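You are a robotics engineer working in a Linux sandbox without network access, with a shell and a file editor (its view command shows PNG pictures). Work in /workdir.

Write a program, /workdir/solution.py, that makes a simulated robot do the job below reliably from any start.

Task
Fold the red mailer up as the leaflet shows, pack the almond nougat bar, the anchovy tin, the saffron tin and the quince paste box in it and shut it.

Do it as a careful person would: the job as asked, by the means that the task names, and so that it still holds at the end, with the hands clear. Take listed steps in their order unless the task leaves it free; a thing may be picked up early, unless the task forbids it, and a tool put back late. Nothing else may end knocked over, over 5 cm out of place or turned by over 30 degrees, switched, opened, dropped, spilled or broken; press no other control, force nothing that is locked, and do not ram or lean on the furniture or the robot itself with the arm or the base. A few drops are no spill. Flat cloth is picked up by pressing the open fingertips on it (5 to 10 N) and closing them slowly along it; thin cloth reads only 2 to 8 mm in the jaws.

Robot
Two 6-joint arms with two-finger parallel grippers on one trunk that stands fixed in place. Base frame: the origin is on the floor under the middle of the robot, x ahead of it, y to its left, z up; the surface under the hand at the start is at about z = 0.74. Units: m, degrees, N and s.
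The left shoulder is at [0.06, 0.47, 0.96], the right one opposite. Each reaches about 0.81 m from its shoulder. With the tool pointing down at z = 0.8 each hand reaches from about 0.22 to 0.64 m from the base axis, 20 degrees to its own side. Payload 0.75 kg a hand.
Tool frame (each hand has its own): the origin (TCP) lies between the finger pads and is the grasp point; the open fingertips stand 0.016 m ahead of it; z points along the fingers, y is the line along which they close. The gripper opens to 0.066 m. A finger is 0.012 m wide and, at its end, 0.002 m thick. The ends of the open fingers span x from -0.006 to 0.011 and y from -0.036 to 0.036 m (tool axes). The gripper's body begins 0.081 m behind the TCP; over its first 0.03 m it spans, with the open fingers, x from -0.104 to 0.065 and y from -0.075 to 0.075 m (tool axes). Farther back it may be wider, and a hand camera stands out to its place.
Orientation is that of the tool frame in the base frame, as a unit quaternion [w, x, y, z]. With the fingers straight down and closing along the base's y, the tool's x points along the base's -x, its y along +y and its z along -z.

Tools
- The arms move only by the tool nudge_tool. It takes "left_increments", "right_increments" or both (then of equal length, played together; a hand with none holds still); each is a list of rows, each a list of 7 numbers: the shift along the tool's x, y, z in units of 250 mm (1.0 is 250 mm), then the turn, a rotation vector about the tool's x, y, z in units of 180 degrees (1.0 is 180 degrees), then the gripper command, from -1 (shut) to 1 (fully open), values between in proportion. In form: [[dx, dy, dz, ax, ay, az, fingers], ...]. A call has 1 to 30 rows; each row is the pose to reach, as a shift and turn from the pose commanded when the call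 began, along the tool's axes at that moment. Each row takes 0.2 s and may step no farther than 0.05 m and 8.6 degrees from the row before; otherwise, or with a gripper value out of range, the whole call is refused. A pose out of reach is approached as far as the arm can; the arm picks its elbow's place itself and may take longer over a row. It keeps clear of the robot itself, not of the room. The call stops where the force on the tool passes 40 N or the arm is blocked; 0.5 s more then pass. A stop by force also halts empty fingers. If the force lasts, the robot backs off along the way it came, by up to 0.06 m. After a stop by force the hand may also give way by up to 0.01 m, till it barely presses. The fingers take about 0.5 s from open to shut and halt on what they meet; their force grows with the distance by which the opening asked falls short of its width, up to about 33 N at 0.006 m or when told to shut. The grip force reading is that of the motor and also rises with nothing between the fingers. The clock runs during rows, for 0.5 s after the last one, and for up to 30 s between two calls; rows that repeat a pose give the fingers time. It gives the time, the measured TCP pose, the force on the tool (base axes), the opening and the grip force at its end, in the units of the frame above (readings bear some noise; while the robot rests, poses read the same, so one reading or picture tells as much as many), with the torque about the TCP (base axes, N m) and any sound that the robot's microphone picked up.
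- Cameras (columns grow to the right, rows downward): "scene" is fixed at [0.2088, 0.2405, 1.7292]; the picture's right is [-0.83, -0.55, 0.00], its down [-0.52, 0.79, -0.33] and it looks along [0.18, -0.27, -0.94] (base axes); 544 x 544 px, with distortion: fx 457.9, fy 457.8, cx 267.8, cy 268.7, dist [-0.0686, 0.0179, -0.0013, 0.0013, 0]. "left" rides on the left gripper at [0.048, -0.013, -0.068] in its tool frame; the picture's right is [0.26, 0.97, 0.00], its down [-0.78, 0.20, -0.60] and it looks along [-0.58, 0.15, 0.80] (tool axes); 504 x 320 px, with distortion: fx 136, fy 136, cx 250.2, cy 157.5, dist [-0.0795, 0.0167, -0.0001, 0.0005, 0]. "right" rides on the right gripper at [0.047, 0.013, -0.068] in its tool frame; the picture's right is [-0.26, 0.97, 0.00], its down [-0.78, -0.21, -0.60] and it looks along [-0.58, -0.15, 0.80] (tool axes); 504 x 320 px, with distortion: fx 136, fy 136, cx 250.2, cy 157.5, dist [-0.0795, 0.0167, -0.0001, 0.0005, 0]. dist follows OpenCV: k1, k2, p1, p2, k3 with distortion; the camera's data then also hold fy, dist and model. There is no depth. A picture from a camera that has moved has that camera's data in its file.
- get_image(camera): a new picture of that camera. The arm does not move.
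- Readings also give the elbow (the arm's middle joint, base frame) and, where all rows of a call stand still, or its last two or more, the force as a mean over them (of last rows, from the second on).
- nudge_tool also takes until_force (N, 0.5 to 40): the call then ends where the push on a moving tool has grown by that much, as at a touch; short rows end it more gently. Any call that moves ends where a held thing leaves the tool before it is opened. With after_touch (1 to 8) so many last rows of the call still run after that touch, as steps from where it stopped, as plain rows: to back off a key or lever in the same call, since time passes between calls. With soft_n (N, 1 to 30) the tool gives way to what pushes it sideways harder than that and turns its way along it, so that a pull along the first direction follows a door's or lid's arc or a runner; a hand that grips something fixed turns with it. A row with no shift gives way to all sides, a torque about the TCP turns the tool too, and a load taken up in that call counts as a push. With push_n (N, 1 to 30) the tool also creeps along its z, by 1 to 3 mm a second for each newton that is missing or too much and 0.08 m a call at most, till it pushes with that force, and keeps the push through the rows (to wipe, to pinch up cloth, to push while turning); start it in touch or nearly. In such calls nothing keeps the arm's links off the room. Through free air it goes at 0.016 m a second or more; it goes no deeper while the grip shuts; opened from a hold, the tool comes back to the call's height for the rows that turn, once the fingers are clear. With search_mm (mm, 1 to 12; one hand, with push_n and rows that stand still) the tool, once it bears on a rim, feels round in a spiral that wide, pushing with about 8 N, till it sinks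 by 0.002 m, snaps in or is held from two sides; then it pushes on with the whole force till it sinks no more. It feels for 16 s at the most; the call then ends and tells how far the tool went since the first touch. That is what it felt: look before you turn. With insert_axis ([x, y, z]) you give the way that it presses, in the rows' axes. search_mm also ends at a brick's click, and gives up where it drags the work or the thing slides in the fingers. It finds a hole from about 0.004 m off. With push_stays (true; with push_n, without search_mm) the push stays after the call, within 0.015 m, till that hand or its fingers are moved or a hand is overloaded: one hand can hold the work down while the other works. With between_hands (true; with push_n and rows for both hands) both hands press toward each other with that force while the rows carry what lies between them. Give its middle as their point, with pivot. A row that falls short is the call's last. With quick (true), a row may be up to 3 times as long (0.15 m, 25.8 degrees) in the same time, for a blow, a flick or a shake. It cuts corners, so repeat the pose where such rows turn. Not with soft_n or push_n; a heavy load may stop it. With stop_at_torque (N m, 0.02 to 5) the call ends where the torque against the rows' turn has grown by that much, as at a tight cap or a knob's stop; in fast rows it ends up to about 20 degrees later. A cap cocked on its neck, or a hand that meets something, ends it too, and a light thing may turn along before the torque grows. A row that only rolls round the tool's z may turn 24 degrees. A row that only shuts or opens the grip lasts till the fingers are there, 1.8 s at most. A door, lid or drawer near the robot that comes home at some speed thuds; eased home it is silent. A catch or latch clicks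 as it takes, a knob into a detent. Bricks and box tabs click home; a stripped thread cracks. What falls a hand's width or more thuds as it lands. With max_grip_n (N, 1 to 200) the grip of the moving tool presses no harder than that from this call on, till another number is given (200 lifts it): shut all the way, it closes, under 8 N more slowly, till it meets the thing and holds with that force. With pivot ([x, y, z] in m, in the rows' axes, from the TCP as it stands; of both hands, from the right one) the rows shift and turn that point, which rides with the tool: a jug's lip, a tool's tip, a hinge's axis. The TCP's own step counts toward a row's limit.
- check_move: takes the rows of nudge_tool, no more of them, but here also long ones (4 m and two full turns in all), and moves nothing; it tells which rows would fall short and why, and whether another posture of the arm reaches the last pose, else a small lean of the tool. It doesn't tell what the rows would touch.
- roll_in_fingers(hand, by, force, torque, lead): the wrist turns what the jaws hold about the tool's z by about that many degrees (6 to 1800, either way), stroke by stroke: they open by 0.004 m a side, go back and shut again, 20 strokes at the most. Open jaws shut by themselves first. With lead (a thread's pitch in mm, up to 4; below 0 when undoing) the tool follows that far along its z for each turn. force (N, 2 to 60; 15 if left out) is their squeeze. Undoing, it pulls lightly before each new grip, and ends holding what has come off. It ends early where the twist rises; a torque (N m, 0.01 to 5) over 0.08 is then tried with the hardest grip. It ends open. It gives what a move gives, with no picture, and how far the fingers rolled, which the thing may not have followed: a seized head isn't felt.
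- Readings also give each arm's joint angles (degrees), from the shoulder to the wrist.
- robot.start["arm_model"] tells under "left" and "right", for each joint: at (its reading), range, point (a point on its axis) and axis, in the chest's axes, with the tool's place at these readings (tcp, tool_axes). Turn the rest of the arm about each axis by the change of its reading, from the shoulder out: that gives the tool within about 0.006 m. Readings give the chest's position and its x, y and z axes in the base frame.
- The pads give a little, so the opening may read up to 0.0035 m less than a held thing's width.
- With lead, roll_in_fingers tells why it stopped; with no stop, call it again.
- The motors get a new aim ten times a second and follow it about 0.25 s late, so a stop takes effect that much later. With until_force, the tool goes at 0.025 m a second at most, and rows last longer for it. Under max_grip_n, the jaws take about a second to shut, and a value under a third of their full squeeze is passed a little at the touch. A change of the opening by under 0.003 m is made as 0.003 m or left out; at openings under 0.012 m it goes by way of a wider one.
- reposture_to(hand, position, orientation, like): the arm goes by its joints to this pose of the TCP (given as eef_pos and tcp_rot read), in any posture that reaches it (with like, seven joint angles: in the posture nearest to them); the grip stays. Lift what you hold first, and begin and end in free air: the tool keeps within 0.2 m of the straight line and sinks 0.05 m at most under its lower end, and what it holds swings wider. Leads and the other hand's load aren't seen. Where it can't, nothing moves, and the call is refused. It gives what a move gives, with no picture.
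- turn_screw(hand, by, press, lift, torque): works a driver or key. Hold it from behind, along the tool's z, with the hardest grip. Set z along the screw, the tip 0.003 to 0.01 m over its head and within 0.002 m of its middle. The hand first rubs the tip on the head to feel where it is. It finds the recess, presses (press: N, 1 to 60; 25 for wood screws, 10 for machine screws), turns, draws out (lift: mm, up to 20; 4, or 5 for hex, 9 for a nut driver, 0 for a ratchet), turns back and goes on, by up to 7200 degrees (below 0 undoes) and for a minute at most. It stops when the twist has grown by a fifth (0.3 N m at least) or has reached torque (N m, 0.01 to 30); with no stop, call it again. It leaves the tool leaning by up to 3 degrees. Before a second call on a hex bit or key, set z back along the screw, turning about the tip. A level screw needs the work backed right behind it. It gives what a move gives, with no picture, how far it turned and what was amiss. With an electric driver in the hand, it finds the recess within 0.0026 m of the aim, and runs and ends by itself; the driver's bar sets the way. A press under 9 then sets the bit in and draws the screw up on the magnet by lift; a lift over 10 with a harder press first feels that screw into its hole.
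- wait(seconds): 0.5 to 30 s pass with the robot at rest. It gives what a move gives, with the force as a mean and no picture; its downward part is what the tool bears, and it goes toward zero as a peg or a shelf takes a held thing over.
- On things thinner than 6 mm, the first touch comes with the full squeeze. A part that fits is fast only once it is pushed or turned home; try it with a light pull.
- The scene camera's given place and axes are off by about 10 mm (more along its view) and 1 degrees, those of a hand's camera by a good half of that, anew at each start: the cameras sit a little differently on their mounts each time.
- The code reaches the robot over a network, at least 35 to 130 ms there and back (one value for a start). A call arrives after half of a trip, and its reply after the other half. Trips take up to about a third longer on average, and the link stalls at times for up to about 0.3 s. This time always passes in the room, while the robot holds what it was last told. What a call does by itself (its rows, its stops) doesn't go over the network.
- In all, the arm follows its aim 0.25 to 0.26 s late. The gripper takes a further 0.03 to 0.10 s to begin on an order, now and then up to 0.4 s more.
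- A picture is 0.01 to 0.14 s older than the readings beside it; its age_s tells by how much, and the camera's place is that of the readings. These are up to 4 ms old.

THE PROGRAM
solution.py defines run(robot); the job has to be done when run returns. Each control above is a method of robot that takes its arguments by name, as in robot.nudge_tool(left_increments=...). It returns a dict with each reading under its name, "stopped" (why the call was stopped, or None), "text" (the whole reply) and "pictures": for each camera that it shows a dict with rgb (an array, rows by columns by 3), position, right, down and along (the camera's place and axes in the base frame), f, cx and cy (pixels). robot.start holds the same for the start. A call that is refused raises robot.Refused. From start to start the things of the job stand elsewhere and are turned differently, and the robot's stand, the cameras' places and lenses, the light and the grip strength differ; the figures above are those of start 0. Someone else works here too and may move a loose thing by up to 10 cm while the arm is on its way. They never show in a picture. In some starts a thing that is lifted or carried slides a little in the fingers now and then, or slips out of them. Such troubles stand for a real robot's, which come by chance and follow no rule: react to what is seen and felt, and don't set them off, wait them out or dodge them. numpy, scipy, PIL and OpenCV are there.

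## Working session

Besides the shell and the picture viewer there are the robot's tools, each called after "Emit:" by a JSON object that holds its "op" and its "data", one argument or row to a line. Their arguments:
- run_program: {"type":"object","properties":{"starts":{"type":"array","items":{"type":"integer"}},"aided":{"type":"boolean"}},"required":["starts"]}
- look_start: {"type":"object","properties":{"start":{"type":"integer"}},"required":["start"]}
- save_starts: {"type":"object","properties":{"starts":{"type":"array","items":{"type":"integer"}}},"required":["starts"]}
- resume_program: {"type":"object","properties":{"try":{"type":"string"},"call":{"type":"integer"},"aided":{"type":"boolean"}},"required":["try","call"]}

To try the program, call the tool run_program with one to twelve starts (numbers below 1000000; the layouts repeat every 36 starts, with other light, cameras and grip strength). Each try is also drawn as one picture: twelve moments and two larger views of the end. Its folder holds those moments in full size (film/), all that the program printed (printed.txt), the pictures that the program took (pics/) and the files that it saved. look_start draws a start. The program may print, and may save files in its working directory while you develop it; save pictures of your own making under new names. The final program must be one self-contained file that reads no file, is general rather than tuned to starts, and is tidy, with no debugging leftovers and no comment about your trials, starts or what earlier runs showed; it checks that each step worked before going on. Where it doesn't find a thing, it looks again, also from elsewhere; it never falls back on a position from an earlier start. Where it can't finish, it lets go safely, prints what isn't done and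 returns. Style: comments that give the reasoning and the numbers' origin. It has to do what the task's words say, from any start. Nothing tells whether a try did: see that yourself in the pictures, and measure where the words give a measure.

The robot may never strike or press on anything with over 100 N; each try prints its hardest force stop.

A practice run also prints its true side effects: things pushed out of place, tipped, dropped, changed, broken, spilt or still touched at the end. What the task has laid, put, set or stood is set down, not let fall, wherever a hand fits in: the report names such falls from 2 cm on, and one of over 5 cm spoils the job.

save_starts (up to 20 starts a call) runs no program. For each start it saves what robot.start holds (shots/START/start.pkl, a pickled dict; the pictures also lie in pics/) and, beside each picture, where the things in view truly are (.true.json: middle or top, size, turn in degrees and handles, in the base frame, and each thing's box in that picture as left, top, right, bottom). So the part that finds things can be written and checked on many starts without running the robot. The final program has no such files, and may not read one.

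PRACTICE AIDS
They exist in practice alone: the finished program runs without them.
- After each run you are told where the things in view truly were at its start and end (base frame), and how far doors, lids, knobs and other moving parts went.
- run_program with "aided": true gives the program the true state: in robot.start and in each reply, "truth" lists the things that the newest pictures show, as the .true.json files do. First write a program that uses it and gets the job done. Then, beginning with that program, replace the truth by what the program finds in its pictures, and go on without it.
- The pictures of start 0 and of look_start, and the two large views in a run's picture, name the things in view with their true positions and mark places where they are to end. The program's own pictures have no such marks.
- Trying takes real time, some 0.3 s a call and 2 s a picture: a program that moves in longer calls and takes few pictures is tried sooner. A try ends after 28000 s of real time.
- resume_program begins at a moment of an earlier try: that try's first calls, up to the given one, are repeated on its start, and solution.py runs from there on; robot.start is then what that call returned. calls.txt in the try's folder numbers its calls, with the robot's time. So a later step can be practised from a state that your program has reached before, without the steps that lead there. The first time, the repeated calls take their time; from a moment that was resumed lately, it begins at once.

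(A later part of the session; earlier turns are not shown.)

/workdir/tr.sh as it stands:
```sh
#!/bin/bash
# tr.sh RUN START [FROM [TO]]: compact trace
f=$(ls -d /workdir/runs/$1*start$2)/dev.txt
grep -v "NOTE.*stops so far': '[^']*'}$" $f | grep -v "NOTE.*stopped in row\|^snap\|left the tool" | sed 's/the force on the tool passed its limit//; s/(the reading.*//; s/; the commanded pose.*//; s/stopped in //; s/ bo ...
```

```bash
cd /workdir && cp -r p p_053 && ./tr.sh 053 110 | grep -v "hold_down\|peel" | cut -c1-190
```

```text
#0 settle_in t=0
  calibrated (15, np.float64(0.52))
  #36  0.304 0.176 -8 err 6 -1 -1 ag 0.00 
#36 look_over_table tray t=71
  #43 tray 0.92 at 0.379 -0.245 136 err 4 -7 -1 z [0.74, 0.753] tilt 0
  #43 almond 0.89 at 0.307 -0.173 48 err 3 -2 1 
  #43 anchovy 0.88 at 0.364 -0.227 48 err 3 -3 1 
  #43 quince 0.98 at 0.466 -0.265 136 err 4 -3 -1 
  #43 saffron 0.84 at 0.408 -0.326 136 err 3 -3 -1 
#43 raise_wall back t=82
 >49 lift_ear back 
  #61 lift_ear 0.304 0.176 -8 err 8 -1 -1 ag 0.74 LBE 28/27
 >61 fold_wall back [0.42, 0.17, -17.0] 
  #79 survey 0.418 0.171 -14 err 5 -4 -0 ag 0.89 back 84/85, LBE 4/3
#79 raise_wall front t=178
 >85 lift_ear front 
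  #98 lift_ear 0.417 0.170 -13 err 6 -1 -1 ag 0.70 LFE 28/28
 >98 fold_wall front [0.41, 0.17, -9.0] 
  #116 survey 0.417 0.173 -3 err 5 -3 -1 ag 0.83 front 88/89, back 82/83, LFE 4/-2
#116 fold_in left back ear t=277
  #134 survey 0.415 0.174 -2 err 6 -3 -1 ag 0.81 LFE 4/-2
#134 fold_in left front ear t=315
  #146 survey 0.417 0.174 -3 err 6 -3 -1 ag 0.82 LFE 94/94
#146 lock_side left t=342
 >146 lift_flap left 
  #159 lift_flap 0.417 0.173 -3 err 6 1 0 ag 0.71 LO 3/2, LR 7/11
 >159 raise_flap left 
  #170 survey 0.418 0.173 -3 err 7 -4 -1 ag 0.82 LR 45/49, LI 3/2
 >170 roll_flap left 
  NOTE 177 {'heard': 'click, click'}
  #181 survey 0.419 0.174 -3 err 7 -4 -1 ag 0.79 LFE 90/94, LO 90/89, LR 81/79
#181 fold_in right back ear t=427
 >181 drag [0.415, 0.17, -13.886] [0.415, 0.17, -182.0] [0.415, 0.1, -182.0] 
  #188 drag 0.419 0.174 -3 err 5 -2 -2 ag 0.55 back 88/90, LI 99/100
  #197 survey 0.415 0.099 -181 err 5 -2 -1 ag 0.73 
  #216 survey 0.419 0.101 -183 err 6 -3 -1 ag 0.82 back 91/90
#216 fold_in right front ear t=505
  #228 survey 0.416 0.100 -182 err 4 -5 -1 ag 0.71 front 90/90
#228 lock_side right t=532
 >228 lift_flap right 
  #241 lift_flap 0.415 0.100 -181 err 4 -1 -1 ag 0.81 LBE 90/90, RR 17/14
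 >241 raise_flap right 
  #252 survey 0.415 0.101 -182 err 6 -4 0 ag 0.81 RR 49/53, RI 4/2
 >252 roll_flap right 
  NOTE 263 {'heard': 'click, click'}
  #267 survey 0.416 0.102 -182 err 5 -4 -1 ag 0.75 RFE 90/95, RO 90/90, RR 80/80
#267 fold_in right wing t=624
  #279 survey 0.416 0.101 -182 err 4 -5 -1 ag 0.83 RW 85/86
#279 fold_in left wing t=653
 >279 drag [0.415, 0.15, -172.677] [0.415, 0.15, -5.0] [0.35, 0.055, -5.0] 
  #286 drag 0.415 0.101 -182 err 4 -4 -1 ag 0.70 
  #297 survey 0.346 0.053 -5 err 6 -4 0 ag 0.72 
  #317 survey 0.345 0.057 -4 err 5 -4 0 ag 0.76 LW 94/96
#317 fold_tuck_flap t=738
  #321 open_lid 0.345 0.057 -4 err 6 -2 -0 ag 0.59 
  #328 survey 0.345 0.058 -4 err 7 -3 -0 ag 0.67 back 89/90
#328 pack_in anchovy tin t=769
  #335 anchovy 0.88 at 0.364 -0.227 48 err 3 -3 1 
  #337 anchovy 0.91 at 0.362 -0.227 48 err 1 -3 1 
  #344 carry 0.345 0.058 -4 err 6 -2 -1 ag 0.59 lid -52/-51, tuck 80/84
  #350 anchovy 0.94 at 0.355 0.057 84 err 7 2 -2 z [0.743, 0.76] tilt 0
#351 pack_in quince paste t=811
  #355 quince 0.97 at 0.465 -0.264 136 err 3 -2 -1 
  #357 quince 0.03 at 0.458 -0.254 44 err 64 -8 88 
  FAILED 357 Failed("the quince paste isn't where it was") ['pack_in:1719', 'pack:1574', 'approach:1517']
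#357 recover t=817
  #364 survey 0.345 0.058 -4 err 6 -4 -0 ag 0.67 lid -52/-42, tuck 80/90, LW 94/100
#364 pack_in quince paste t=829
 >364 look_over_table quince paste 
  #371 tray 0.92 at 0.379 -0.245 136 err 4 -7 -1 z [0.74, 0.753] tilt 0
  #371 almond 0.90 at 0.307 -0.173 48 err 3 -2 1 
  #371 quince 0.97 at 0.399 -0.248 136 err 5 -2 0 
  #371 saffron 0.86 at 0.408 -0.323 136 err 3 0 -1 
  #375 quince 0.97 at 0.395 -0.247 136 err 1 -1 0 
  #377 quince 0.96 at 0.397 -0.249 136 err 3 -3 0 
  #384 carry 0.345 0.058 -4 err 6 -2 -0 ag 0.59 tuck 80/87
  #390 quince 0.96 at 0.353 0.090 88 err 3 -1 1 z [0.76, 0.777] tilt 0
#391 pack_in saffron tin t=876
  #395 saffron 0.82 at 0.406 -0.324 136 err 1 -1 -1 
  #397 saffron 0.89 at 0.407 -0.325 136 err 2 -2 -1 
  #404 carry 0.345 0.058 -4 err 7 -1 -0 ag 0.58 tuck 80/87
  #410 saffron 0.79 at 0.349 0.030 84 err 3 1 -2 z [0.76, 0.776] tilt 0
#411 pack_in almond nougat bar t=904
  #415 almond 0.92 at 0.308 -0.169 48 err 4 2 1 
  #417 almond 0.76 at 0.307 -0.172 44 err 3 -1 -3 
  #424 carry 0.345 0.058 -4 err 6 -2 -1 ag 0.58 
  #430 almond 0.89 at 0.354 0.055 84 err 5 1 -3 z [0.776, 0.795] tilt 1
#431 close_up t=930
  #452 survey 0.336 0.059 -4 err 4 -1 -0 ag 0.74 back 91/90, lid 91/90, tuck 89/92, RW 89/86
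#452 finish t=977
RESULT [] t 986.8
real 5565 cpu 76
```

```bash
cd /workdir && cat p/80_pack.py
```

```text
# ---------------------------------------------------------------- packing
# The fingers thicken so fast that they only fit in over the middle of the box, so the items are
# stacked there: three layers of 17 mm under a lid 55 mm above the floor.

# name: its place in the stack (mm to the left of the middle, layer)
STACK = {"anchovy tin": (0, 0), "quince paste box": (33, 1), "saffron tin": (-31, 1), "almond nougat bar": (0, 2)}
GRIP = 12   # N: enough for the heaviest item, and easy on the cartons
PLATFORM = 0.187, 0.85      # m: the robot lets no part of a hand be both behind this x and under this z


def hand_points(opening):
    """Points over a hand's fingers, the rail that they run on and its cameras (tool axes)."""
    def block(*ranges):
        return np.stack(np.meshgrid(*[np.linspace(a, b, 2 + int((b - a) / 7)) for a, b in ranges]), -1).reshape(-1, 3) * MM

    parts = [block((-27, 27), (-78, 78), (-100, -73)), block((25, 67), (-27, 27), (-95, -64)), block((-106, -55), (-27, 27), (-135, -79))]
    for z in range(16, -70, -6):
        grown = min(1, (16 - z) / 55)
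        finger = block((-2.5 - 23.5 * grown, 7.5 + 22.5 * grown), (0, 2 + 26 * grown), (z, z)) + Y * opening / 2
        parts += [finger, finger * vec(1, -1, 1)]
    return np.vstack(parts)


class Packer(Folder):
    """Finds the items and stacks them in the mailer."""

    def __init__(self, robot):
        super().__init__(robot)
        self.things = {}        # the tray, and the items that are known to lie somewhere
        self.packed = set()
        self.trail = []         # the way points by which the item in a hand has come

    def look_over_table(self, wanted):
        """Find the tray and the unpacked items; from further places until the wanted one is among them."""
        arm = self.right
        self.let_up()
        for heading in (35, 55, 15):
            views = []
            for radius in (0.27, 0.41, 0.53):
                p = vec(*(arm.shoulder + about(Z, heading) @ X * radius)[:2], TABLE + 0.25)
                self.travel({arm: (p, self.reachable(arm, p, 0), 1)})
                views.append(self.view(arm))
            self.park(arm)
            found = []
            for name in SIZES:
                if name in self.packed:
                    continue
                thing = search_plane(name, views, vec(0.42, -0.14, TABLE), 0.32, found)
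                if thing.score > (0.5 if name == "tray" else 0.62):
                    self.things[name] = self.grounded(thing)
                    found += [thing] * (name != "tray")
            if wanted in self.things:
                return
        raise Failed(f"the {wanted} wasn't found")

    def grounded(self, thing):
        """The thing with its foot at the height of what it lies on."""
        tray = self.things.get("tray")
        if thing.foot[2] <= TRAY_FLOOR and thing.name != "tray" and not self.in_mailer(thing):
            thing.foot[2] = TRAY_FLOOR if tray and tray.distance(thing.foot) < 0 else TABLE
        return thing

    def in_mailer(self, thing):
        return (np.abs((thing.foot - self.mailer.point(0, 0, 0)) @ self.mailer.axes)[:2] < (0.059, 0.098)).all()

    def spot(self, name):
        """The item as it is to lie in the mailer."""
        y, layer = STACK[name]
        return Thing(name, self.mailer.point(-1, y, CARD / MM + 17 * layer), self.mailer.place[2] + 90)

    def beside(self, name):
        """The item on the table, in line with the stack and well clear of the right wall."""
        return Thing(name, self.mailer.point(-8, -190, 0), self.mailer.place[2] + 90)

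    @staticmethod
    def over(thing, grasp, height=0.0, fingers=None):
        """Way point for a tool pose that is given in a thing's axes (y along its length), raised by `height`."""
        axes = about(Z, thing.yaw - 90)
        return thing.foot + axes @ grasp[0] + Z * height, axes @ grasp[1], fingers

    def fits(self, p, R, opening):
        """Whether a hand at this pose is clear of the mailer and of the robot's own platform."""
        points = p + hand_points(opening) @ R.T
        return not self.mailer.touches(points) and not (points[:, ::2] < PLATFORM).all(1).any()

    def serves(self, arm, thing, grasp, opening, heights=(0, 0.08)):
        poses = [self.over(thing, grasp, height)[:2] for height in heights]
        return all(arm.within_reach(*pose) for pose in poses) and all(self.fits(*pose, opening) for pose in poses)

    def on_the_way(self, thing, goal):
        """The item at places between where it lies and its goal; it enters the mailer over the right wall."""
        end = self.beside(thing.name) if self.in_mailer(goal) and not self.in_mailer(thing) else goal
        return [Thing(thing.name, thing.foot + (end.foot - thing.foot) * part, thing.yaw + (end.yaw - thing.yaw) * part)
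                for part in np.linspace(0, 1, 9)]

    def plan_grasp(self, arm, thing, goal):
        """A grip across the item's width that serves both where it lies and at its goal, or None.

        Of the item's two headings, `thing` is left with the one that the grip is meant for."""
        s, opening = SIDES[arm.name], thing.size[1] + 0.006
        turn = (thing.yaw - goal.yaw + 90) % 180 - 90
        for tilt, lean in sorted(((tilt, lean) for tilt in range(0, 41, 4) for lean in (0, -4, 4, -8, 8)),
                                 key=lambda pair: pair[0] + 4 * abs(pair[1])):
            # The gripper's narrow side is the lower one, and the lowest corner of a fingertip is 5 mm up.
            R = about(Y, lean) @ tool_frame(-Y * s * sind(tilt) - Z * cosd(tilt), X * s)
            grasp = Z * MM * (5 + 5 * sind(tilt) + 23 * abs(sind(lean))) - R @ TIP, R
            if not self.serves(arm, goal, grasp, opening - 0.004, (0, TABLE + 0.08 - goal.foot[2])):
                continue
            for way in (turn, turn - 180 * np.sign(turn)):
                thing.yaw = goal.yaw + way
                if self.serves(arm, thing, grasp, opening) and all(arm.within_reach(*self.over(place, grasp, 0.04)[:2])
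                                                                   for place in self.on_the_way(thing, goal)):
                    return grasp
        return None

    def plan(self, thing):
        """The hand, grip and goal for an item, or None. Where the tray keeps the mailer out of the
        right hand's reach, that hand sets the item down beside it, and the left one packs it."""
        options = [(self.right, self.spot)]
        if self.mailer.place[1] > 0.2:
            options = [(self.left, self.spot), (self.right, self.beside)]
        for arm, goal in options:
            if grasp := self.plan_grasp(arm, thing, goal(thing.name)):
                return arm, grasp, goal
        return None

    def approach(self, arm, name, grasp, opening):
        """Come down over an item, and find it afresh on the way: it may have been moved."""
        thing = self.things.pop(name)
        self.park(self.left if arm is self.right else self.right)
        if arm is self.left:    # it keeps in front of the open lid
            self.travel({arm: self.over(self.spot(name), grasp, 0.11)})
            self.go({arm: [self.over(self.beside(name), grasp, 0.12)]}, hold=0)
        self.travel({arm: self.over(thing, grasp, 0.1, jaws(opening))})
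        for heights, half, least in (((0.08,), 0.04, 0.65), ((0.045, 0.03), 0.012, 0.42)):
            self.go({arm: [self.over(thing, grasp, height) for height in heights]})
            view = self.view(arm)
            seen = search_plane(name, [view], thing.foot, half)
            turn = (seen.yaw - thing.yaw + 90) % 180 - 90
            if seen.score < least:
                raise Failed(f"the {name} isn't where it was")
            seen.yaw = thing.yaw + turn
            # Close up the fingers hide much of its outline, so there it is only checked.
            if half > 0.02:
                thing = self.grounded(refine(seen, view))
            if abs(turn) > 15 or np.linalg.norm((seen.foot - thing.foot)[:2]) > 0.007:
                self.things[name] = seen
                raise Failed(f"the {name} has moved")
        return thing

    def slide(self, name):
        """Slide an item that can't be gripped where it lies, with both fingertips pressed on its top."""
        arm, thing, tray = self.right, self.things[name], self.things["tray"]
        toward = unit(((tray.foot if tray.distance(thing.foot) < 0 else vec(0.36, -0.2, 0)) - thing.foot) * vec(1, 1, 0))
        opening = min(OPEN, thing.size[0] - 0.016)
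        # The fingertips stand in line with its length, and the hand tilts about that line, narrow side down.
        for tilt, half_turn in ((tilt, half_turn) for tilt in range(0, 56, 5) for half_turn in (0, 180)):
            R = about(Z, half_turn) @ tool_frame(X * sind(tilt) - Z * cosd(tilt), Y)
            grasp = Z * thing.size[2] - R @ (TIP + X * 0.004 * (tilt > 0)), R
            if self.serves(arm, thing, grasp, opening, (-0.012, 0.08)):
                break
        thing = self.approach(arm, name, grasp, opening)
        moved = lambda length: Thing(name, thing.foot + toward * length, thing.yaw)
        length = next((length for length in np.arange(0.02, 0.1, 0.01) if self.plan(moved(length))), 0.08) + 0.025
        self.press(arm, *self.over(thing, grasp)[:2], -Z * 5)
        self.go({arm: [(*arm.pressing(*self.over(moved(length * part), grasp)[:2], toward * 2 - Z * 5), None)
                       for part in np.linspace(0, 1, 6)]}, step=0.008)
        self.things[name] = moved(length)
        self.go({arm: [self.over(moved(length), grasp, 0.01), self.over(moved(length), grasp, 0.08)]}, step=0.015, hold=0)

    def check_grip(self, arm, thing):
        """The pads give by up to 3.5 mm."""
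        if not -0.005 < self.reply[arm.name + "_grip_width"] - thing.size[1] < 0.004:
            raise Failed(f"the {thing.name} isn't in the fingers")

    def find_in_mailer(self, arm, name, grasp):
        """Look for an item from above its spot. It counts as packed if the next one can be laid beside or on it."""
        spot = self.spot(name)
        self.go({arm: [self.over(spot, grasp, TABLE + 0.085 - spot.foot[2])]}, step=0.012)
        seen = search_plane(name, [self.view(arm)], spot.foot, 0.05)
        if seen.score > 0.55:
            off = (seen.foot - spot.foot) @ self.mailer.axes
            if (np.abs(off) < (0.012, 0.02 if STACK[name][0] == 0 else 0.008, 1)).all() and abs(sind(seen.yaw - spot.yaw)) < 0.35:
                self.packed.add(name)
            else:
                self.things[name] = seen
        self.go({arm: [(arm.pose(arm.aim)[0] + self.mailer.axes @ Y * SIDES[arm.name] * 0.19, None, None)]}, hold=0)

    def pack(self, name):
        """One move toward having this item in the mailer."""
        self.let_up()
        if name not in self.things:
            self.look_over_table(name)
        if not (plan := self.plan(self.things[name])):
            return self.slide(name)
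        arm, grasp, goal = plan
        width = self.things[name].size[1]
        thing = self.approach(arm, name, grasp, width + (0.008 if self.in_mailer(self.things[name]) else 0.015))
        self.go({arm: [self.over(thing, grasp)]}, step=0.007)
        self.go({arm: [(None, None, -1)]}, hold=3, max_grip_n=GRIP)
        self.check_grip(arm, thing)
        self.carrying, self.trail = arm.name, [self.over(thing, grasp)]
        try:
            self.carry(arm, thing, grasp, goal)
            self.go({arm: [self.over(goal(name), grasp, 0.012)]}, step=0.015, hold=0)
            self.go({arm: [self.over(goal(name), grasp, -0.0015)]}, step=0.004)
        except Failed:
            # One that slips out over the mailer is looked for there first.
            if self.reply[arm.name + "_grip_width"] > 0.02 or not self.in_mailer(Thing(name, self.where(arm)[0], 0)):
                raise
        self.carrying = None
        self.go({arm: [(None, None, jaws(width + 0.006))]}, hold=3, max_grip_n=200)
        if self.in_mailer(goal(name)):
            self.find_in_mailer(arm, name, grasp)
        else:
            self.go({arm: [self.over(goal(name), grasp, 0.02), self.over(goal(name), grasp, 0.12)]}, step=0.015, hold=0)
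            self.things[name] = goal(name)

    def carry(self, arm, thing, grasp, goal):
        """Take the item to above its goal, as low as is free, so that it wouldn't fall far."""
        name, way = thing.name, self.on_the_way(thing, goal(thing.name))
        level = lambda place, height: self.over(place, grasp, TABLE + height - place.foot[2])
        low = next((height for height in (0.036, 0.06) if height > thing.foot[2] - TABLE + 0.01
                    and all(self.fits(*level(place, height)[:2], thing.size[1] + 0.02) for place in way)
                    and not any(self.mailer.touches(place.outline()[0].reshape(-1, 3) * vec(1, 1, 0) + Z * (TABLE + height), 0.015)
                                for place in way)), 0.076)

        def onward(*points, **options):
            self.go({arm: list(points)}, **options)
            self.trail += points
            self.check_grip(arm, thing)

        onward(level(thing, low), step=0.015, hold=0)
        onward(*(level(place, low) for place in way[4::4]), step=0.025)
        if self.in_mailer(goal(name)):
            onward(level(way[-1], 0.076), step=0.02)
            self.look([arm, None], moved=0.003)
            onward(level(goal(name), 0.076), step=0.02)

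    def put_back(self):
        """Take an item that is still in the fingers back the way it came, and set it down."""
        arm = getattr(self, self.carrying)
        if self.reply[arm.name + "_grip_width"] > 0.02:
            p, R, _ = self.trail[0]
            self.go({arm: self.trail[:0:-1] + [(p + Z * 0.012, R, None)]}, step=0.02, hold=0)
            self.go({arm: [(p, R, None)]}, step=0.004)
        self.carrying = None
```

```bash
cd /workdir && for s in 108 114 115 121; do echo "=== $s"; ./tr.sh 053 $s | grep -v "hold_down\|peel" | sed -n '/lock_side left/,$p' | grep -v "^#.*fold_in\|^ >.*lift_flap\|^ >.*raise_flap" | cut -c1-210; done
```

```text
=== 108
#159 lock_side left t=392
  #172 lift_flap 0.414 0.176 -5 err 8 0 -1 ag 0.72 LO 6/4, RFE -12/-2
  #183 survey 0.415 0.176 -6 err 6 -3 -0 ag 0.62 LR 47/53, LI 3/-1, RFE -12/-2
 >183 roll_flap left 
  NOTE 189 {'heard': 'click, click'}
  #195 survey 0.416 0.175 -6 err 7 -3 -0 ag 0.63 LFE 90/96, LO 90/87, LR 81/45, RFE -12/-2
 >195 drag [0.415, 0.17, -16.348] [0.415, 0.17, -182.0] [0.415, 0.1, -182.0] 
  #202 drag 0.416 0.176 -6 err 6 -1 -1 ag 0.70 LI 98/100, RFE -12/-2
  #211 survey 0.412 0.096 -181 err 6 1 -1 ag 0.61 back 88/90, RFE -12/-2
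  #229 survey 0.414 0.098 -183 err 7 -2 -0 ag 0.69 back 91/90, RFE -12/-2
  #241 survey 0.410 0.096 -180 err 6 -1 -1 ag 0.76 
#241 lock_side right t=589
  #254 lift_flap 0.409 0.096 -180 err 6 2 -1 ag 0.80 RO 2/2, RR 6/6, RI 3/4
  #265 survey 0.409 0.097 -180 err 6 -2 -1 ag 0.79 RR 48/54, RI 5/3
 >265 roll_flap right 
  NOTE 276 {'heard': 'click, click'}
  #280 survey 0.410 0.096 -181 err 7 -2 -1 ag 0.85 RFE 90/92, RO 90/88, RR 80/45
  #292 survey 0.410 0.096 -181 err 5 -3 -1 ag 0.79 RW 88/90
 >292 drag [0.415, 0.15, -171.78] [0.415, 0.15, -5.0] [0.35, 0.055, -5.0] 
  #299 drag 0.409 0.096 -181 err 7 -0 -1 ag 0.55 
  #310 survey 0.342 0.056 -4 err 7 -2 -0 ag 0.72 
  #328 survey 0.342 0.058 -4 err 6 -3 0 ag 0.81 LW 92/94
#328 fold_tuck_flap t=804
  #332 open_lid 0.342 0.058 -4 err 6 -1 -0 ag 0.63 
  #339 survey 0.341 0.059 -4 err 8 -1 -0 ag 0.72 back 90/90
#339 pack_in anchovy tin t=837
  #346 anchovy 0.87 at 0.406 -0.255 68 err 6 0 1 
  #348 anchovy 0.87 at 0.404 -0.256 68 err 4 -1 1 
  #355 carry 0.341 0.059 -4 err 9 0 -0 ag 0.69 lid -50/-50, tuck 81/82
  #361 anchovy 0.95 at 0.351 0.059 84 err 5 3 -2 z [0.743, 0.76] tilt 0
#362 pack_in quince paste t=882
  #366 quince 0.96 at 0.513 -0.256 156 err 5 -1 -1 
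  #368 quince 0.94 at 0.515 -0.258 156 err 7 -3 -1 
  #375 carry 0.341 0.059 -4 err 9 0 -0 ag 0.68 
  #381 quince 0.95 at 0.359 0.101 84 err 8 1 -2 z [0.76, 0.777] tilt 0
#382 pack_in quince paste t=913
  #386 quince 0.96 at 0.359 0.101 84 err 8 1 -2 z [0.76, 0.777] tilt 0
  #388 quince 0.92 at 0.358 0.101 84 err 7 1 -2 z [0.76, 0.777] tilt 0
  FAILED 390 Failed("the quince paste isn't in the fingers") ['pack_in:1719', 'pack:1577', 'check_grip:1550']
#390 recover t=926
  #397 survey 0.341 0.059 -4 err 9 -1 -0 ag 0.71 
#397 pack_in quince paste t=940
 >397 look_over_table quince paste 
  #404 tray 0.92 at 0.418 -0.262 156 err 0 1 -1 z [0.74, 0.753] tilt 0
  #404 almond 0.90 at 0.334 -0.226 68 err 6 -1 1 
  #404 quince 0.88 at 0.353 0.120 88 err 2 20 2 z [0.76, 0.777] tilt 0
  #404 saffron 0.87 at 0.481 -0.333 156 err 5 0 -1 
 >404 slide quince paste 
  FAILED 405 Failed("the right hand can't reach [0.344 0.121 0.872]") ['pack_in:1719', 'pack:1571', 'slide:1538', 'approach:1510', 'travel:266']
#405 recover t=959
  #409 survey 0.341 0.059 -4 err 9 -2 -0 ag 0.71 LW 92/98
#409 pack_in quince paste t=963
 >409 look_over_table quince paste 
  #416 tray 0.91 at 0.426 -0.265 156 err 8 -2 -1 z [0.74, 0.753] tilt 0
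  #416 almond 0.91 at 0.334 -0.226 68 err 6 -1 1 
  #416 quince 0.89 at 0.355 0.118 84 err 4 18 -2 z [0.76, 0.777] tilt 0
  #416 saffron 0.88 at 0.481 -0.333 156 err 5 0 -1 
 >416 slide quince paste 
  FAILED 417 Failed("the right hand can't reach [0.345 0.119 0.872]") ['pack_in:1719', 'pack:1571', 'slide:1538', 'approach:1510', 'travel:266']
#417 recover t=982
  #421 survey 0.341 0.059 -4 err 9 -1 -0 ag 0.71 LW 92/99
#421 pack_in quince paste t=987
 >421 look_over_table quince paste 
  #428 tray 0.91 at 0.418 -0.262 156 err 0 1 -1 z [0.74, 0.753] tilt 0
  #428 almond 0.89 at 0.334 -0.226 68 err 6 -1 1 
  #428 quince 0.89 at 0.355 0.120 84 err 4 20 -2 z [0.76, 0.777] tilt 0
  #428 saffron 0.88 at 0.481 -0.333 156 err 5 0 -1 
 >428 slide quince paste 
  FAILED 429 Failed("the right hand can't reach [0.346 0.121 0.872]") ['pack_in:1719', 'pack:1571', 'slide:1538', 'approach:1510', 'travel:266']
#429 recover t=1006
  #433 survey 0.341 0.059 -4 err 8 -1 -0 ag 0.74 LW 92/99
RESULT limit ('pack_in', 'quince paste box') t 1010.3
real 5245 cpu 98
=== 114
#146 lock_side left t=356
  #159 lift_flap 0.417 0.274 -3 err 4 7 -0 ag 0.77 LR 11/8, RFE -14/1
  #170 survey 0.417 0.274 -3 err 6 2 -0 ag 0.76 LO 24/21, LR 47/50, RFE -14/1
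 >170 roll_flap left 
  NOTE 176 {'heard': 'click, click'}
  #181 survey 0.419 0.273 -4 err 5 3 0 ag 0.73 LFE 90/96, LO 90/89, LR 80/47, LI 99/62, RFE -14/1
 >181 drag [0.415, 0.277, -13.771] [0.415, 0.277, -182.0] [0.415, 0.182, -182.0] 
  #188 drag 0.418 0.272 -4 err 2 5 -0 ag 0.84 back 88/90, RFE -14/1
  #197 survey 0.414 0.174 -181 err 4 6 -0 ag 0.66 RFE -14/1
  #216 survey 0.419 0.177 -184 err 5 4 1 ag 0.79 back 91/90, RFE -14/1
  #228 survey 0.416 0.176 -182 err 4 5 -0 ag 0.76 
#228 lock_side right t=555
  #241 lift_flap 0.415 0.176 -182 err 4 6 -0 ag 0.77 LBE 90/90, RR 16/8, RI 2/5
  #252 survey 0.415 0.177 -182 err 4 3 -0 ag 0.76 RR 52/55, RI 4/5
 >252 roll_flap right 
  STOP 258 row 11 (left hand):  at 40 N 
  FAILED 258 Failed('row 11 (left hand):  at 40 N 
#258 recover t=628
  #268 survey 0.427 0.284 -179 err 2 2 -1 ag 0.69 RFE 90/93, RBE 89/94, RO 51/30, RR 54/63, RI 64/14
  #271 survey 0.427 0.284 -179 err 1 3 -0 ag 0.79 RR 54/74, RI 64/19
#271 lock_side right t=649
 >271 drag [0.415, 0.182, -182.0] 
  #274 drag 0.427 0.284 -179 err 1 6 -1 ag 0.85 RI 64/18
  #282 survey 0.416 0.178 -181 err 3 3 0 ag 0.85 RR 54/77, RI 64/19
 >288 roll_flap right 
  NOTE 294 {'heard': 'click, click'}
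  #298 survey 0.415 0.178 -181 err 3 3 0 ag 0.79 RR 80/84
  #312 survey 0.417 0.178 -181 err 3 2 -0 ag 0.84 RW 91/93
 >312 drag [0.415, 0.182, -171.184] [0.415, 0.182, -5.0] [0.35, 0.155, -5.0] 
  #319 drag 0.416 0.178 -181 err 2 3 -0 ag 0.86 
  #329 survey 0.345 0.149 -5 err 5 2 1 ag 0.72 
  #348 survey 0.344 0.150 -4 err 5 1 0 ag 0.77 LW 91/93
#348 fold_tuck_flap t=821
  #352 open_lid 0.344 0.150 -4 err 5 5 -0 ag 0.62 
  #359 survey 0.343 0.151 -4 err 6 2 0 ag 0.74 
#359 pack_in anchovy tin t=853
 >359 drag [0.365, 0.307, -5.0] 
  #365 drag 0.343 0.151 -4 err 6 3 1 ag 0.50 lid -47/-47
  #373 survey 0.360 0.301 -5 err 4 3 1 ag 0.69 tuck 81/82
  #377 anchovy 0.95 at 0.343 -0.109 24 err 11 7 1 
  #379 anchovy 0.94 at 0.341 -0.109 24 err 9 7 1 
#387 pack_in anchovy tin t=912
  #393 anchovy 0.93 at 0.345 0.115 84 err 5 3 -1 z [0.74, 0.757] tilt 0
  #395 anchovy 0.94 at 0.345 0.117 84 err 5 5 -1 z [0.74, 0.757] tilt 0
  #402 carry 0.360 0.301 -5 err 6 4 1 ag 0.59 
  #408 anchovy 0.92 at 0.365 0.309 84 err 3 6 -2 z [0.743, 0.76] tilt 0
#409 pack_in quince paste t=946
  #413 quince 0.96 at 0.421 -0.185 116 err 11 6 3 
  #415 quince 0.11 at 0.410 -0.178 136 err 35 -33 25 
  FAILED 415 Failed("the quince paste isn't where it was") ['pack_in:1719', 'pack:1574', 'approach:1517']
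#415 recover t=957
  #422 survey 0.360 0.301 -5 err 6 4 1 ag 0.68 
#422 pack_in quince paste t=970
 >422 look_over_table quince paste 
  #429 tray 0.93 at 0.351 -0.129 112 err 11 5 -1 z [0.74, 0.753] tilt 0
  #429 almond 0.86 at 0.311 -0.038 24 err 10 6 1 
  #429 quince 0.75 at 0.359 -0.106 112 err 10 6 1 
  #429 saffron 0.67 at 0.345 -0.219 116 err 12 5 3 
  #433 quince 0.96 at 0.358 -0.105 112 err 9 7 1 
  #435 quince 0.96 at 0.358 -0.107 112 err 9 5 1 
#443 pack_in quince paste t=1011
  #449 quince 0.94 at 0.345 0.113 84 err 5 3 -1 z [0.74, 0.757] tilt 0
  #451 quince 0.82 at 0.346 0.115 84 err 6 5 -1 z [0.74, 0.757] tilt 0
  #458 carry 0.360 0.301 -5 err 6 4 1 ag 0.58 
  #464 quince 0.93 at 0.367 0.340 88 err 2 5 2 z [0.76, 0.777] tilt 0
#465 pack_in saffron tin t=1044
  #469 saffron 0.92 at 0.342 -0.218 112 err 9 6 -1 
  #471 saffron 0.94 at 0.344 -0.220 112 err 11 4 -1 
#479 pack_in saffron tin t=1072
  #485 saffron 0.89 at 0.348 0.116 84 err 5 4 -1 z [0.74, 0.756] tilt 0
  #487 saffron 0.89 at 0.349 0.117 88 err 6 5 3 z [0.74, 0.756] tilt 0
  #494 carry 0.360 0.301 -5 err 6 4 1 ag 0.58 
  #500 saffron 0.66 at 0.361 0.277 84 err 0 9 -4 z [0.76, 0.776] tilt 0
#501 pack_in almond nougat bar t=1105
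  #507 almond 0.97 at 0.304 -0.043 24 err 3 1 1 
  #509 almond 0.96 at 0.305 -0.042 24 err 4 2 1 
  #516 carry 0.360 0.301 -5 err 6 4 1 ag 0.55 
  #522 almond 0.94 at 0.367 0.307 84 err 4 6 -2 z [0.776, 0.795] tilt 1
#523 close_up t=1138
 >523 drag [0.35, 0.155, -5.0] 
  #526 drag 0.360 0.301 -5 err 5 4 1 ag 0.51 
  #534 survey 0.348 0.155 -4 err 5 3 1 ag 0.76 
  #554 survey 0.336 0.157 -2 err 2 5 -1 ag 0.68 lid 91/91, tuck 88/90
#554 finish t=1205
RESULT [] t 1215.6
real 6218 cpu 94
=== 115
#159 lock_side left t=362
  #172 lift_flap 0.425 0.174 -4 err -3 3 1 ag 0.75 LO 6/4, RFE -13/-1
  #183 survey 0.426 0.173 -4 err -5 1 0 ag 0.73 LR 45/50, LI 3/-1, RFE -13/-1
 >183 roll_flap left 
  STOP 189 row 10 (left hand):  at 40 N 
  FAILED 189 Failed('row 10 (left hand):  at 40 N 
#189 recover t=434
  #199 survey 0.427 0.172 -4 err -5 1 0 ag 0.63 back 86/85, LFE 90/95, LBE 90/93, LO 90/68, LR 77/54, LI 102/3
#199 lock_side left t=451
 >205 roll_flap left 
  NOTE 209 {'heard': 'click, click'}
  #215 survey 0.426 0.170 -4 err -5 2 1 ag 0.70 LR 82/81
 >215 drag [0.415, 0.17, -13.167] [0.415, 0.17, -182.0] [0.415, 0.1, -182.0] 
  #222 drag 0.426 0.170 -4 err -5 3 0 ag 0.86 LI 97/100
  #231 survey 0.424 0.091 -182 err -3 3 1 ag 0.73 back 88/90
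  #249 survey 0.425 0.092 -182 err -3 2 0 ag 0.85 back 91/90
  #261 survey 0.420 0.091 -180 err -3 2 0 ag 0.78 
#261 lock_side right t=590
  #274 lift_flap 0.420 0.091 -180 err -3 4 0 ag 0.84 RO 5/5
  #285 survey 0.419 0.091 -180 err -3 1 0 ag 0.79 RR 49/50
 >285 roll_flap right 
  NOTE 295 {'heard': 'click, click'}
  #299 survey 0.419 0.092 -180 err -4 1 -0 ag 0.81 RFE 90/93, RO 90/88, RR 80/45
  #312 survey 0.421 0.091 -181 err -3 1 0 ag 0.82 RW 91/91
 >312 drag [0.415, 0.15, -170.72] [0.415, 0.15, -5.0] [0.35, 0.055, -5.0] 
  #319 drag 0.421 0.091 -181 err -4 2 0 ag 0.75 
  #330 survey 0.353 0.057 -5 err -3 1 0 ag 0.73 
  #348 survey 0.352 0.058 -5 err -3 1 1 ag 0.79 LW 89/91
#348 fold_tuck_flap t=790
  #352 open_lid 0.352 0.058 -5 err -3 1 0 ag 0.62 
  #359 survey 0.351 0.058 -5 err -2 1 1 ag 0.70 back 90/90
#359 pack_in anchovy tin t=822
  #366 anchovy 0.84 at 0.294 -0.210 92 err -1 4 1 
  #368 anchovy 0.80 at 0.293 -0.213 92 err -2 1 1 
  #375 carry 0.351 0.058 -5 err -2 2 1 ag 0.67 lid -50/-51, tuck 81/83
  #381 anchovy 0.94 at 0.352 0.057 84 err -3 1 -1 z [0.743, 0.76] tilt 0
#382 pack_in quince paste t=863
  #386 quince 0.97 at 0.392 -0.168 0 err -2 2 -1 
  #388 quince 0.97 at 0.391 -0.167 0 err -3 3 -1 
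  #395 carry 0.351 0.058 -5 err -2 2 1 ag 0.61 
#396 recover t=883
 >396 put_back 
  #405 survey 0.351 0.058 -5 err -3 2 1 ag 0.67 
#405 pack_in quince paste t=900
 >405 look_over_table quince paste 
  #412 tray 0.90 at 0.300 -0.208 0 err -15 6 -1 z [0.74, 0.753] tilt 0
  #412 almond 0.88 at 0.216 -0.213 92 err -1 2 1 
  #412 quince 0.97 at 0.336 -0.075 92 err -2 1 -1 z [0.74, 0.757] tilt 0
  #412 saffron 0.82 at 0.396 -0.250 0 err 0 4 -1 
  #416 quince 0.96 at 0.336 -0.073 92 err -2 3 -1 z [0.74, 0.757] tilt 0
  #418 quince 0.96 at 0.336 -0.073 92 err -2 3 -1 z [0.74, 0.757] tilt 0
  #425 carry 0.351 0.059 -5 err -2 2 1 ag 0.62 
  #431 quince 0.96 at 0.353 0.094 88 err -4 4 3 z [0.76, 0.777] tilt 0
#432 pack_in saffron tin t=943
  #436 saffron 0.83 at 0.392 -0.250 0 err -4 4 -1 
  #438 saffron 0.92 at 0.394 -0.251 0 err -2 3 -1 
  #445 carry 0.351 0.059 -5 err -3 2 0 ag 0.64 
  #451 saffron 0.78 at 0.349 0.034 88 err 0 6 3 z [0.76, 0.776] tilt 0
#452 pack_in almond nougat bar t=973
 >452 slide almond nougat bar 
  #456 almond 0.89 at 0.216 -0.211 92 err -1 4 1 
  #458 almond 0.81 at 0.213 -0.211 92 err -4 4 1 
#462 pack_in almond nougat bar t=988
  #466 almond 0.26 at 0.232 -0.207 84 err 15 8 -7 
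  FAILED 466 Failed("the almond nougat bar isn't where it was") ['pack_in:1719', 'pack:1574', 'approach:1517']
#466 recover t=994
  #473 survey 0.351 0.059 -5 err -2 2 1 ag 0.71 
#473 pack_in almond nougat bar t=1005
 >473 look_over_table almond nougat bar 
  #480 tray 0.91 at 0.300 -0.212 0 err -15 2 -1 z [0.74, 0.753] tilt 0
  #480 almond 0.89 at 0.216 -0.213 92 err -1 2 1 
 >480 slide almond nougat bar 
  #485 almond 0.89 at 0.214 -0.211 92 err -3 4 1 
  #487 almond 0.77 at 0.217 -0.211 92 err 0 4 1 
#491 pack_in almond nougat bar t=1041
  #495 almond 0.23 at 0.234 -0.209 88 err 17 6 -3 
  FAILED 495 Failed("the almond nougat bar isn't where it was") ['pack_in:1719', 'pack:1574', 'approach:1517']
#495 recover t=1046
  #502 survey 0.351 0.059 -5 err -3 2 1 ag 0.71 
#502 pack_in almond nougat bar t=1058
 >502 look_over_table almond nougat bar 
  #509 tray 0.92 at 0.300 -0.208 0 err -15 6 -1 z [0.74, 0.753] tilt 0
  #509 almond 0.90 at 0.216 -0.213 92 err -1 2 1 
 >509 slide almond nougat bar 
  #514 almond 0.91 at 0.214 -0.211 92 err -3 4 1 
  #516 almond 0.82 at 0.213 -0.211 92 err -4 4 1 
RESULT limit ('pack_in', 'almond nougat bar') t 1093.3
real 5548 cpu 88
=== 121
#146 lock_side left t=346
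  #159 lift_flap 0.415 0.220 -7 err 2 -1 -0 ag 0.70 LO 6/1, LR 1/9
  #170 survey 0.415 0.220 -7 err 0 -4 -0 ag 0.74 LR 47/50, LI 2/2
 >170 roll_flap left 
  NOTE 176 {'heard': 'click, click'}
  #180 survey 0.414 0.220 -7 err 1 -4 -0 ag 0.68 LFE 90/92, LO 90/87, LR 81/80
 >180 drag [0.415, 0.207, -17.24] [0.415, 0.207, -182.0] [0.415, 0.112, -182.0] 
  #187 drag 0.414 0.218 -7 err 0 -3 -1 ag 0.80 back 88/90, LI 98/100
  #196 survey 0.414 0.113 -182 err 2 -2 0 ag 0.67 front 89/90
  #214 survey 0.415 0.114 -182 err 2 -3 -0 ag 0.77 back 91/90
  #226 survey 0.411 0.112 -181 err 2 -3 -0 ag 0.69 
#226 lock_side right t=534
  #239 lift_flap 0.411 0.112 -181 err 1 -2 -0 ag 0.84 RR 7/15, RI 13/4
  #250 survey 0.411 0.113 -181 err 1 -5 0 ag 0.72 RR 39/54, RI 15/3
 >250 roll_flap right 
  NOTE 256 {'heard': 'click, click'}
  #260 survey 0.411 0.113 -181 err 1 -5 0 ag 0.78 RFE 90/93, RO 90/87, RR 81/47
  #272 survey 0.411 0.114 -181 err 0 -4 -1 ag 0.74 RW 91/91
 >272 drag [0.415, 0.15, -171.73] [0.415, 0.15, -5.0] [0.35, 0.095, -5.0] 
  #279 drag 0.411 0.114 -181 err -1 -4 -1 ag 0.88 
  #290 survey 0.349 0.097 -5 err 2 -5 -0 ag 0.77 
  #308 survey 0.348 0.097 -5 err 2 -5 0 ag 0.80 LW 83/92
#308 fold_tuck_flap t=729
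  #312 open_lid 0.348 0.097 -5 err 7 -6 3 ag 0.50 LW 83/92
  #319 survey 0.348 0.097 -5 err 2 -4 0 ag 0.73 back 89/90
#319 pack_in anchovy tin t=761
  #326 anchovy 0.92 at 0.480 -0.217 156 err -1 -4 1 
  #328 anchovy 0.92 at 0.479 -0.217 156 err -2 -4 1 
  #335 carry 0.348 0.096 -5 err 2 -2 -0 ag 0.71 lid -51/-52, tuck 81/82
  #341 anchovy 0.96 at 0.349 0.096 84 err 1 -1 0 z [0.743, 0.76] tilt 0
#342 pack_in quince paste t=805
  #346 quince 0.96 at 0.484 -0.109 64 err -1 -4 -1 
  #348 quince 0.94 at 0.481 -0.110 64 err -4 -5 -1 
  #355 carry 0.348 0.096 -5 err 2 -1 -0 ag 0.68 
  #361 quince 0.97 at 0.354 0.128 84 err 2 -2 -1 z [0.76, 0.777] tilt 0
#362 pack_in saffron tin t=832
  #366 saffron 0.92 at 0.560 -0.146 64 err -1 -5 -1 
  #368 saffron 0.91 at 0.559 -0.147 64 err -2 -6 -1 
  #375 carry 0.348 0.096 -5 err 2 -1 -0 ag 0.69 
  #381 saffron 0.85 at 0.344 0.069 84 err -3 -1 0 z [0.76, 0.776] tilt 0
#382 pack_in almond nougat bar t=860
  #386 almond 0.70 at 0.436 -0.285 156 err -12 -1 1 
  #388 almond 0.66 at 0.439 -0.284 156 err -9 0 1 
  #395 carry 0.348 0.096 -5 err 2 -2 -0 ag 0.69 
  #401 almond 0.66 at 0.348 0.085 84 err 1 3 0 z [0.775, 0.795] tilt 1
#402 close_up t=888
  #423 survey 0.291 0.098 -1 err 2 -5 0 ag 0.66 back 91/90, lid 6/8, LR 94/80, LI 86/100
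  #426 survey 0.291 0.098 -1 err 2 -4 0 ag 0.65 LR 94/80, LI 86/100
#426 close_up t=944
 >426 drag [0.35, 0.095, -5.0] 
  #429 drag 0.291 0.098 -1 err 2 -3 0 ag 0.49 LR 94/80, LI 86/100
  #437 survey 0.345 0.097 -5 err 2 -4 0 ag 0.74 lid -0/-1, tuck 65/82, LR 94/80, LI 86/100
  #457 survey 0.288 0.102 -3 err 1 -5 -1 ag 0.68 lid 6/8, tuck 82/81, LR 94/80, LI 86/100
  #460 survey 0.288 0.102 -3 err 1 -4 -1 ag 0.68 LR 94/80, LI 86/100
#460 close_up t=1019
 >460 drag [0.35, 0.095, -5.0] 
  #463 drag 0.288 0.102 -3 err 1 -3 -0 ag 0.46 LR 94/80, LI 86/100
  #471 survey 0.345 0.098 -4 err 2 -4 -0 ag 0.76 lid -1/-2, tuck 71/82, LR 94/80, LI 86/100
  #491 survey 0.334 0.099 -4 err 1 -4 0 ag 0.67 lid 91/53, tuck 89/100, LW 89/86, LR 94/80, LI 86/100
RESULT limit ('close_up',) t 1080.8
real 5825 cpu 113
```

```bash
cd /workdir
for s in 118 120 123 126 139; do echo "=== $s"; ./tr.sh 053 $s | tail -n 32 | cut -c1-190 | grep -v hold_down; done
```

```text
=== 118
  #36  0.341 0.226 5 err -1 2 0 ag 0.00 
#36 look_over_table tray t=75
  #43 tray 0.85 at 0.468 -0.134 32 err -5 1 2 z [0.74, 0.753] tilt 0
  #43 almond 0.94 at 0.562 -0.079 120 err 4 7 0 
  #43 anchovy 0.80 at 0.496 -0.119 120 err 6 6 0 
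  #43 quince 0.98 at 0.431 -0.206 32 err 7 5 2 
  #43 saffron 0.85 at 0.388 -0.134 32 err 5 5 2 
#43 raise_wall back t=86
 >49 lift_ear back 
  #52 peel 0.341 0.226 5 err -0 3 0 ag 0.85 
  #61 lift_ear 0.342 0.225 5 err -1 4 0 ag 0.88 LBE 27/26
 >61 fold_wall back [0.42, 0.255, -17.0] 
  #79 survey 0.422 0.252 -16 err -1 4 0 ag 0.91 back 85/85, LBE 4/5
#79 raise_wall front t=186
 >85 lift_ear front 
  #89 peel 0.422 0.252 -16 err -2 4 0 ag 0.77 
  #98 lift_ear 0.421 0.252 -16 err -2 3 1 ag 0.86 LFE 28/27
 >98 fold_wall front [0.41, 0.255, -9.0] 
  #116 survey 0.421 0.256 -5 err -1 4 0 ag 0.82 front 87/89, back 82/82, LFE 4/2
#116 fold_in left back ear t=290
  #134 survey 0.420 0.256 -5 err -1 4 1 ag 0.81 RFE -10/-2
#134 fold_in left front ear t=330
  #146 survey 0.421 0.256 -5 err -1 4 0 ag 0.80 LFE 94/-1, RFE -10/-2
#146 fold_in left front ear t=357
  #158 survey 0.422 0.256 -5 err -2 4 0 ag 0.79 LFE 96/-1, RFE -10/-2
#158 fold_in left front ear t=388
  #170 survey 0.422 0.256 -5 err -2 4 0 ag 0.77 LFE 97/-1, RFE -10/-2
RESULT limit ('fold_in', 'left front ear') t 419.0
real 2096 cpu 45
=== 120
#0 settle_in t=0
  FAILED 110 Failed("the flat mailer wasn't found") ['settle_in:925']
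#110 finish t=217
RESULT ["everything, because the flat mailer wasn't found"] t 219.8
real 856 cpu 34
=== 123
  #162 peel 0.420 0.181 -3 err 3 -2 -0 ag 0.70 LBE 93/93, RFE -12/1
  #171 lift_flap 0.419 0.181 -2 err 4 -1 -1 ag 0.70 LO 5/-0, LR 2/11, RFE -12/1
 >171 raise_flap left 
  #182 survey 0.419 0.181 -2 err 3 -5 -1 ag 0.73 LR 50/52, LI 2/1, RFE -12/1
 >182 roll_flap left 
  NOTE 188 {'heard': 'click, click'}
  #192 survey 0.418 0.180 -2 err 4 -5 -1 ag 0.62 LFE 90/95, LO 90/89, LR 80/80, RFE -12/1
#192 fold_in right back ear t=466
 >192 drag [0.415, 0.17, -12.503] [0.415, 0.17, -182.0] [0.415, 0.1, -182.0] 
  #199 drag 0.418 0.179 -2 err 2 -3 -2 ag 0.65 back 88/90, LI 99/100, RFE -12/1
  #208 survey 0.413 0.102 -181 err 2 -1 -1 ag 0.60 RFE -12/1
  #226 survey 0.414 0.103 -183 err 3 -3 -0 ag 0.67 back 91/90, RFE -12/1
#226 fold_in right front ear t=551
  #238 survey 0.410 0.101 -181 err 1 -5 -0 ag 0.69 
#238 lock_side right t=579
 >238 lift_flap right 
  #242 peel 0.410 0.101 -181 err 2 -1 -1 ag 0.82 RFE 92/92
  #251 lift_flap 0.408 0.101 -180 err 3 -2 -1 ag 0.79 LBE 90/90, RR 14/13, RI 3/2
 >251 raise_flap right 
  #262 survey 0.408 0.101 -180 err 2 -5 -1 ag 0.71 RR 46/56, RI 5/-1
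 >262 roll_flap right 
  NOTE 272 {'heard': 'click, click'}
  #276 survey 0.408 0.101 -180 err 2 -5 -1 ag 0.71 RFE 90/91, RO 90/67, RR 80/68
#276 lock_side right t=673
 >276 roll_flap right 
  #295 survey 0.406 0.101 -180 err 2 -4 -0 ag 0.68 RO 90/68, RR 78/47
#295 lock_side right t=728
 >295 roll_flap right 
  #314 survey 0.405 0.101 -179 err 2 -4 -1 ag 0.66 RO 90/65, RR 79/44
RESULT limit ('lock_side', 'right') t 776.5
real 4237 cpu 58
=== 126
#123 fold_in left back ear t=299
  #141 survey 0.424 0.307 -5 err -7 1 0 ag 0.82 
#141 fold_in left front ear t=338
  #153 survey 0.425 0.307 -5 err -8 1 -0 ag 0.83 LFE 92/93
#153 lock_side left t=364
 >153 lift_flap left 
  #157 peel 0.425 0.307 -5 err -7 3 -0 ag 0.72 LBE 94/94
  #166 lift_flap 0.424 0.307 -5 err -6 4 0 ag 0.67 LO 6/4, LR 1/10
 >166 raise_flap left 
  #177 survey 0.424 0.307 -5 err -6 0 0 ag 0.76 LR 45/46, LI 2/2
 >177 roll_flap left 
  REACH 180 [('left hand out of reach, approached as far as the arm can', "row 22 (row 22: the arm can't take that pose from this posture; short by 0.005 m and 2.0 degree
  FAILED 180 Failed('a pose was out of reach') ['lock_side:1710', 'roll_flap:1292', 'go:258', 'play:320']
#180 recover t=430
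  #190 survey 0.423 0.306 -5 err -6 2 0 ag 0.76 back 87/86, LBE 92/94, LO 48/47, LR 54/58, LI 10/8
#190 lock_side left t=448
 >196 roll_flap left 
  REACH 199 [('left hand out of reach, approached as far as the arm can', "row 16 (row 16: the arm can't take that pose from this posture; short by 0.005 m and 2.0 degree
  FAILED 199 Failed('a pose was out of reach') ['lock_side:1710', 'roll_flap:1292', 'go:258', 'play:320']
#199 recover t=469
  #209 survey 0.421 0.304 -4 err -6 3 -0 ag 0.76 LO 50/49, LI 13/8
#209 lock_side left t=486
 >215 roll_flap left 
  REACH 218 [('left hand out of reach, approached as far as the arm can', "row 15 (row 15: the arm can't take that pose from this posture; short by 0.005 m and 3.0 degree
  FAILED 218 Failed('a pose was out of reach') ['lock_side:1710', 'roll_flap:1292', 'go:258', 'play:320']
#218 recover t=507
  #228 survey 0.419 0.302 -4 err -6 2 -0 ag 0.77 LR 56/62
RESULT limit ('lock_side', 'left') t 524.0
real 2575 cpu 49
=== 139
#0 settle_in t=0
  FAILED 20 Failed("the right hand can't reach [0.407 0.077 0.94 ]") ['settle_in:917', 'calibrate:860', 'travel:266']
#20 finish t=36
RESULT ["everything, because the right hand can't reach [0.407 0.077 0.94 ]"] t 37.8
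real 142 cpu 6
```

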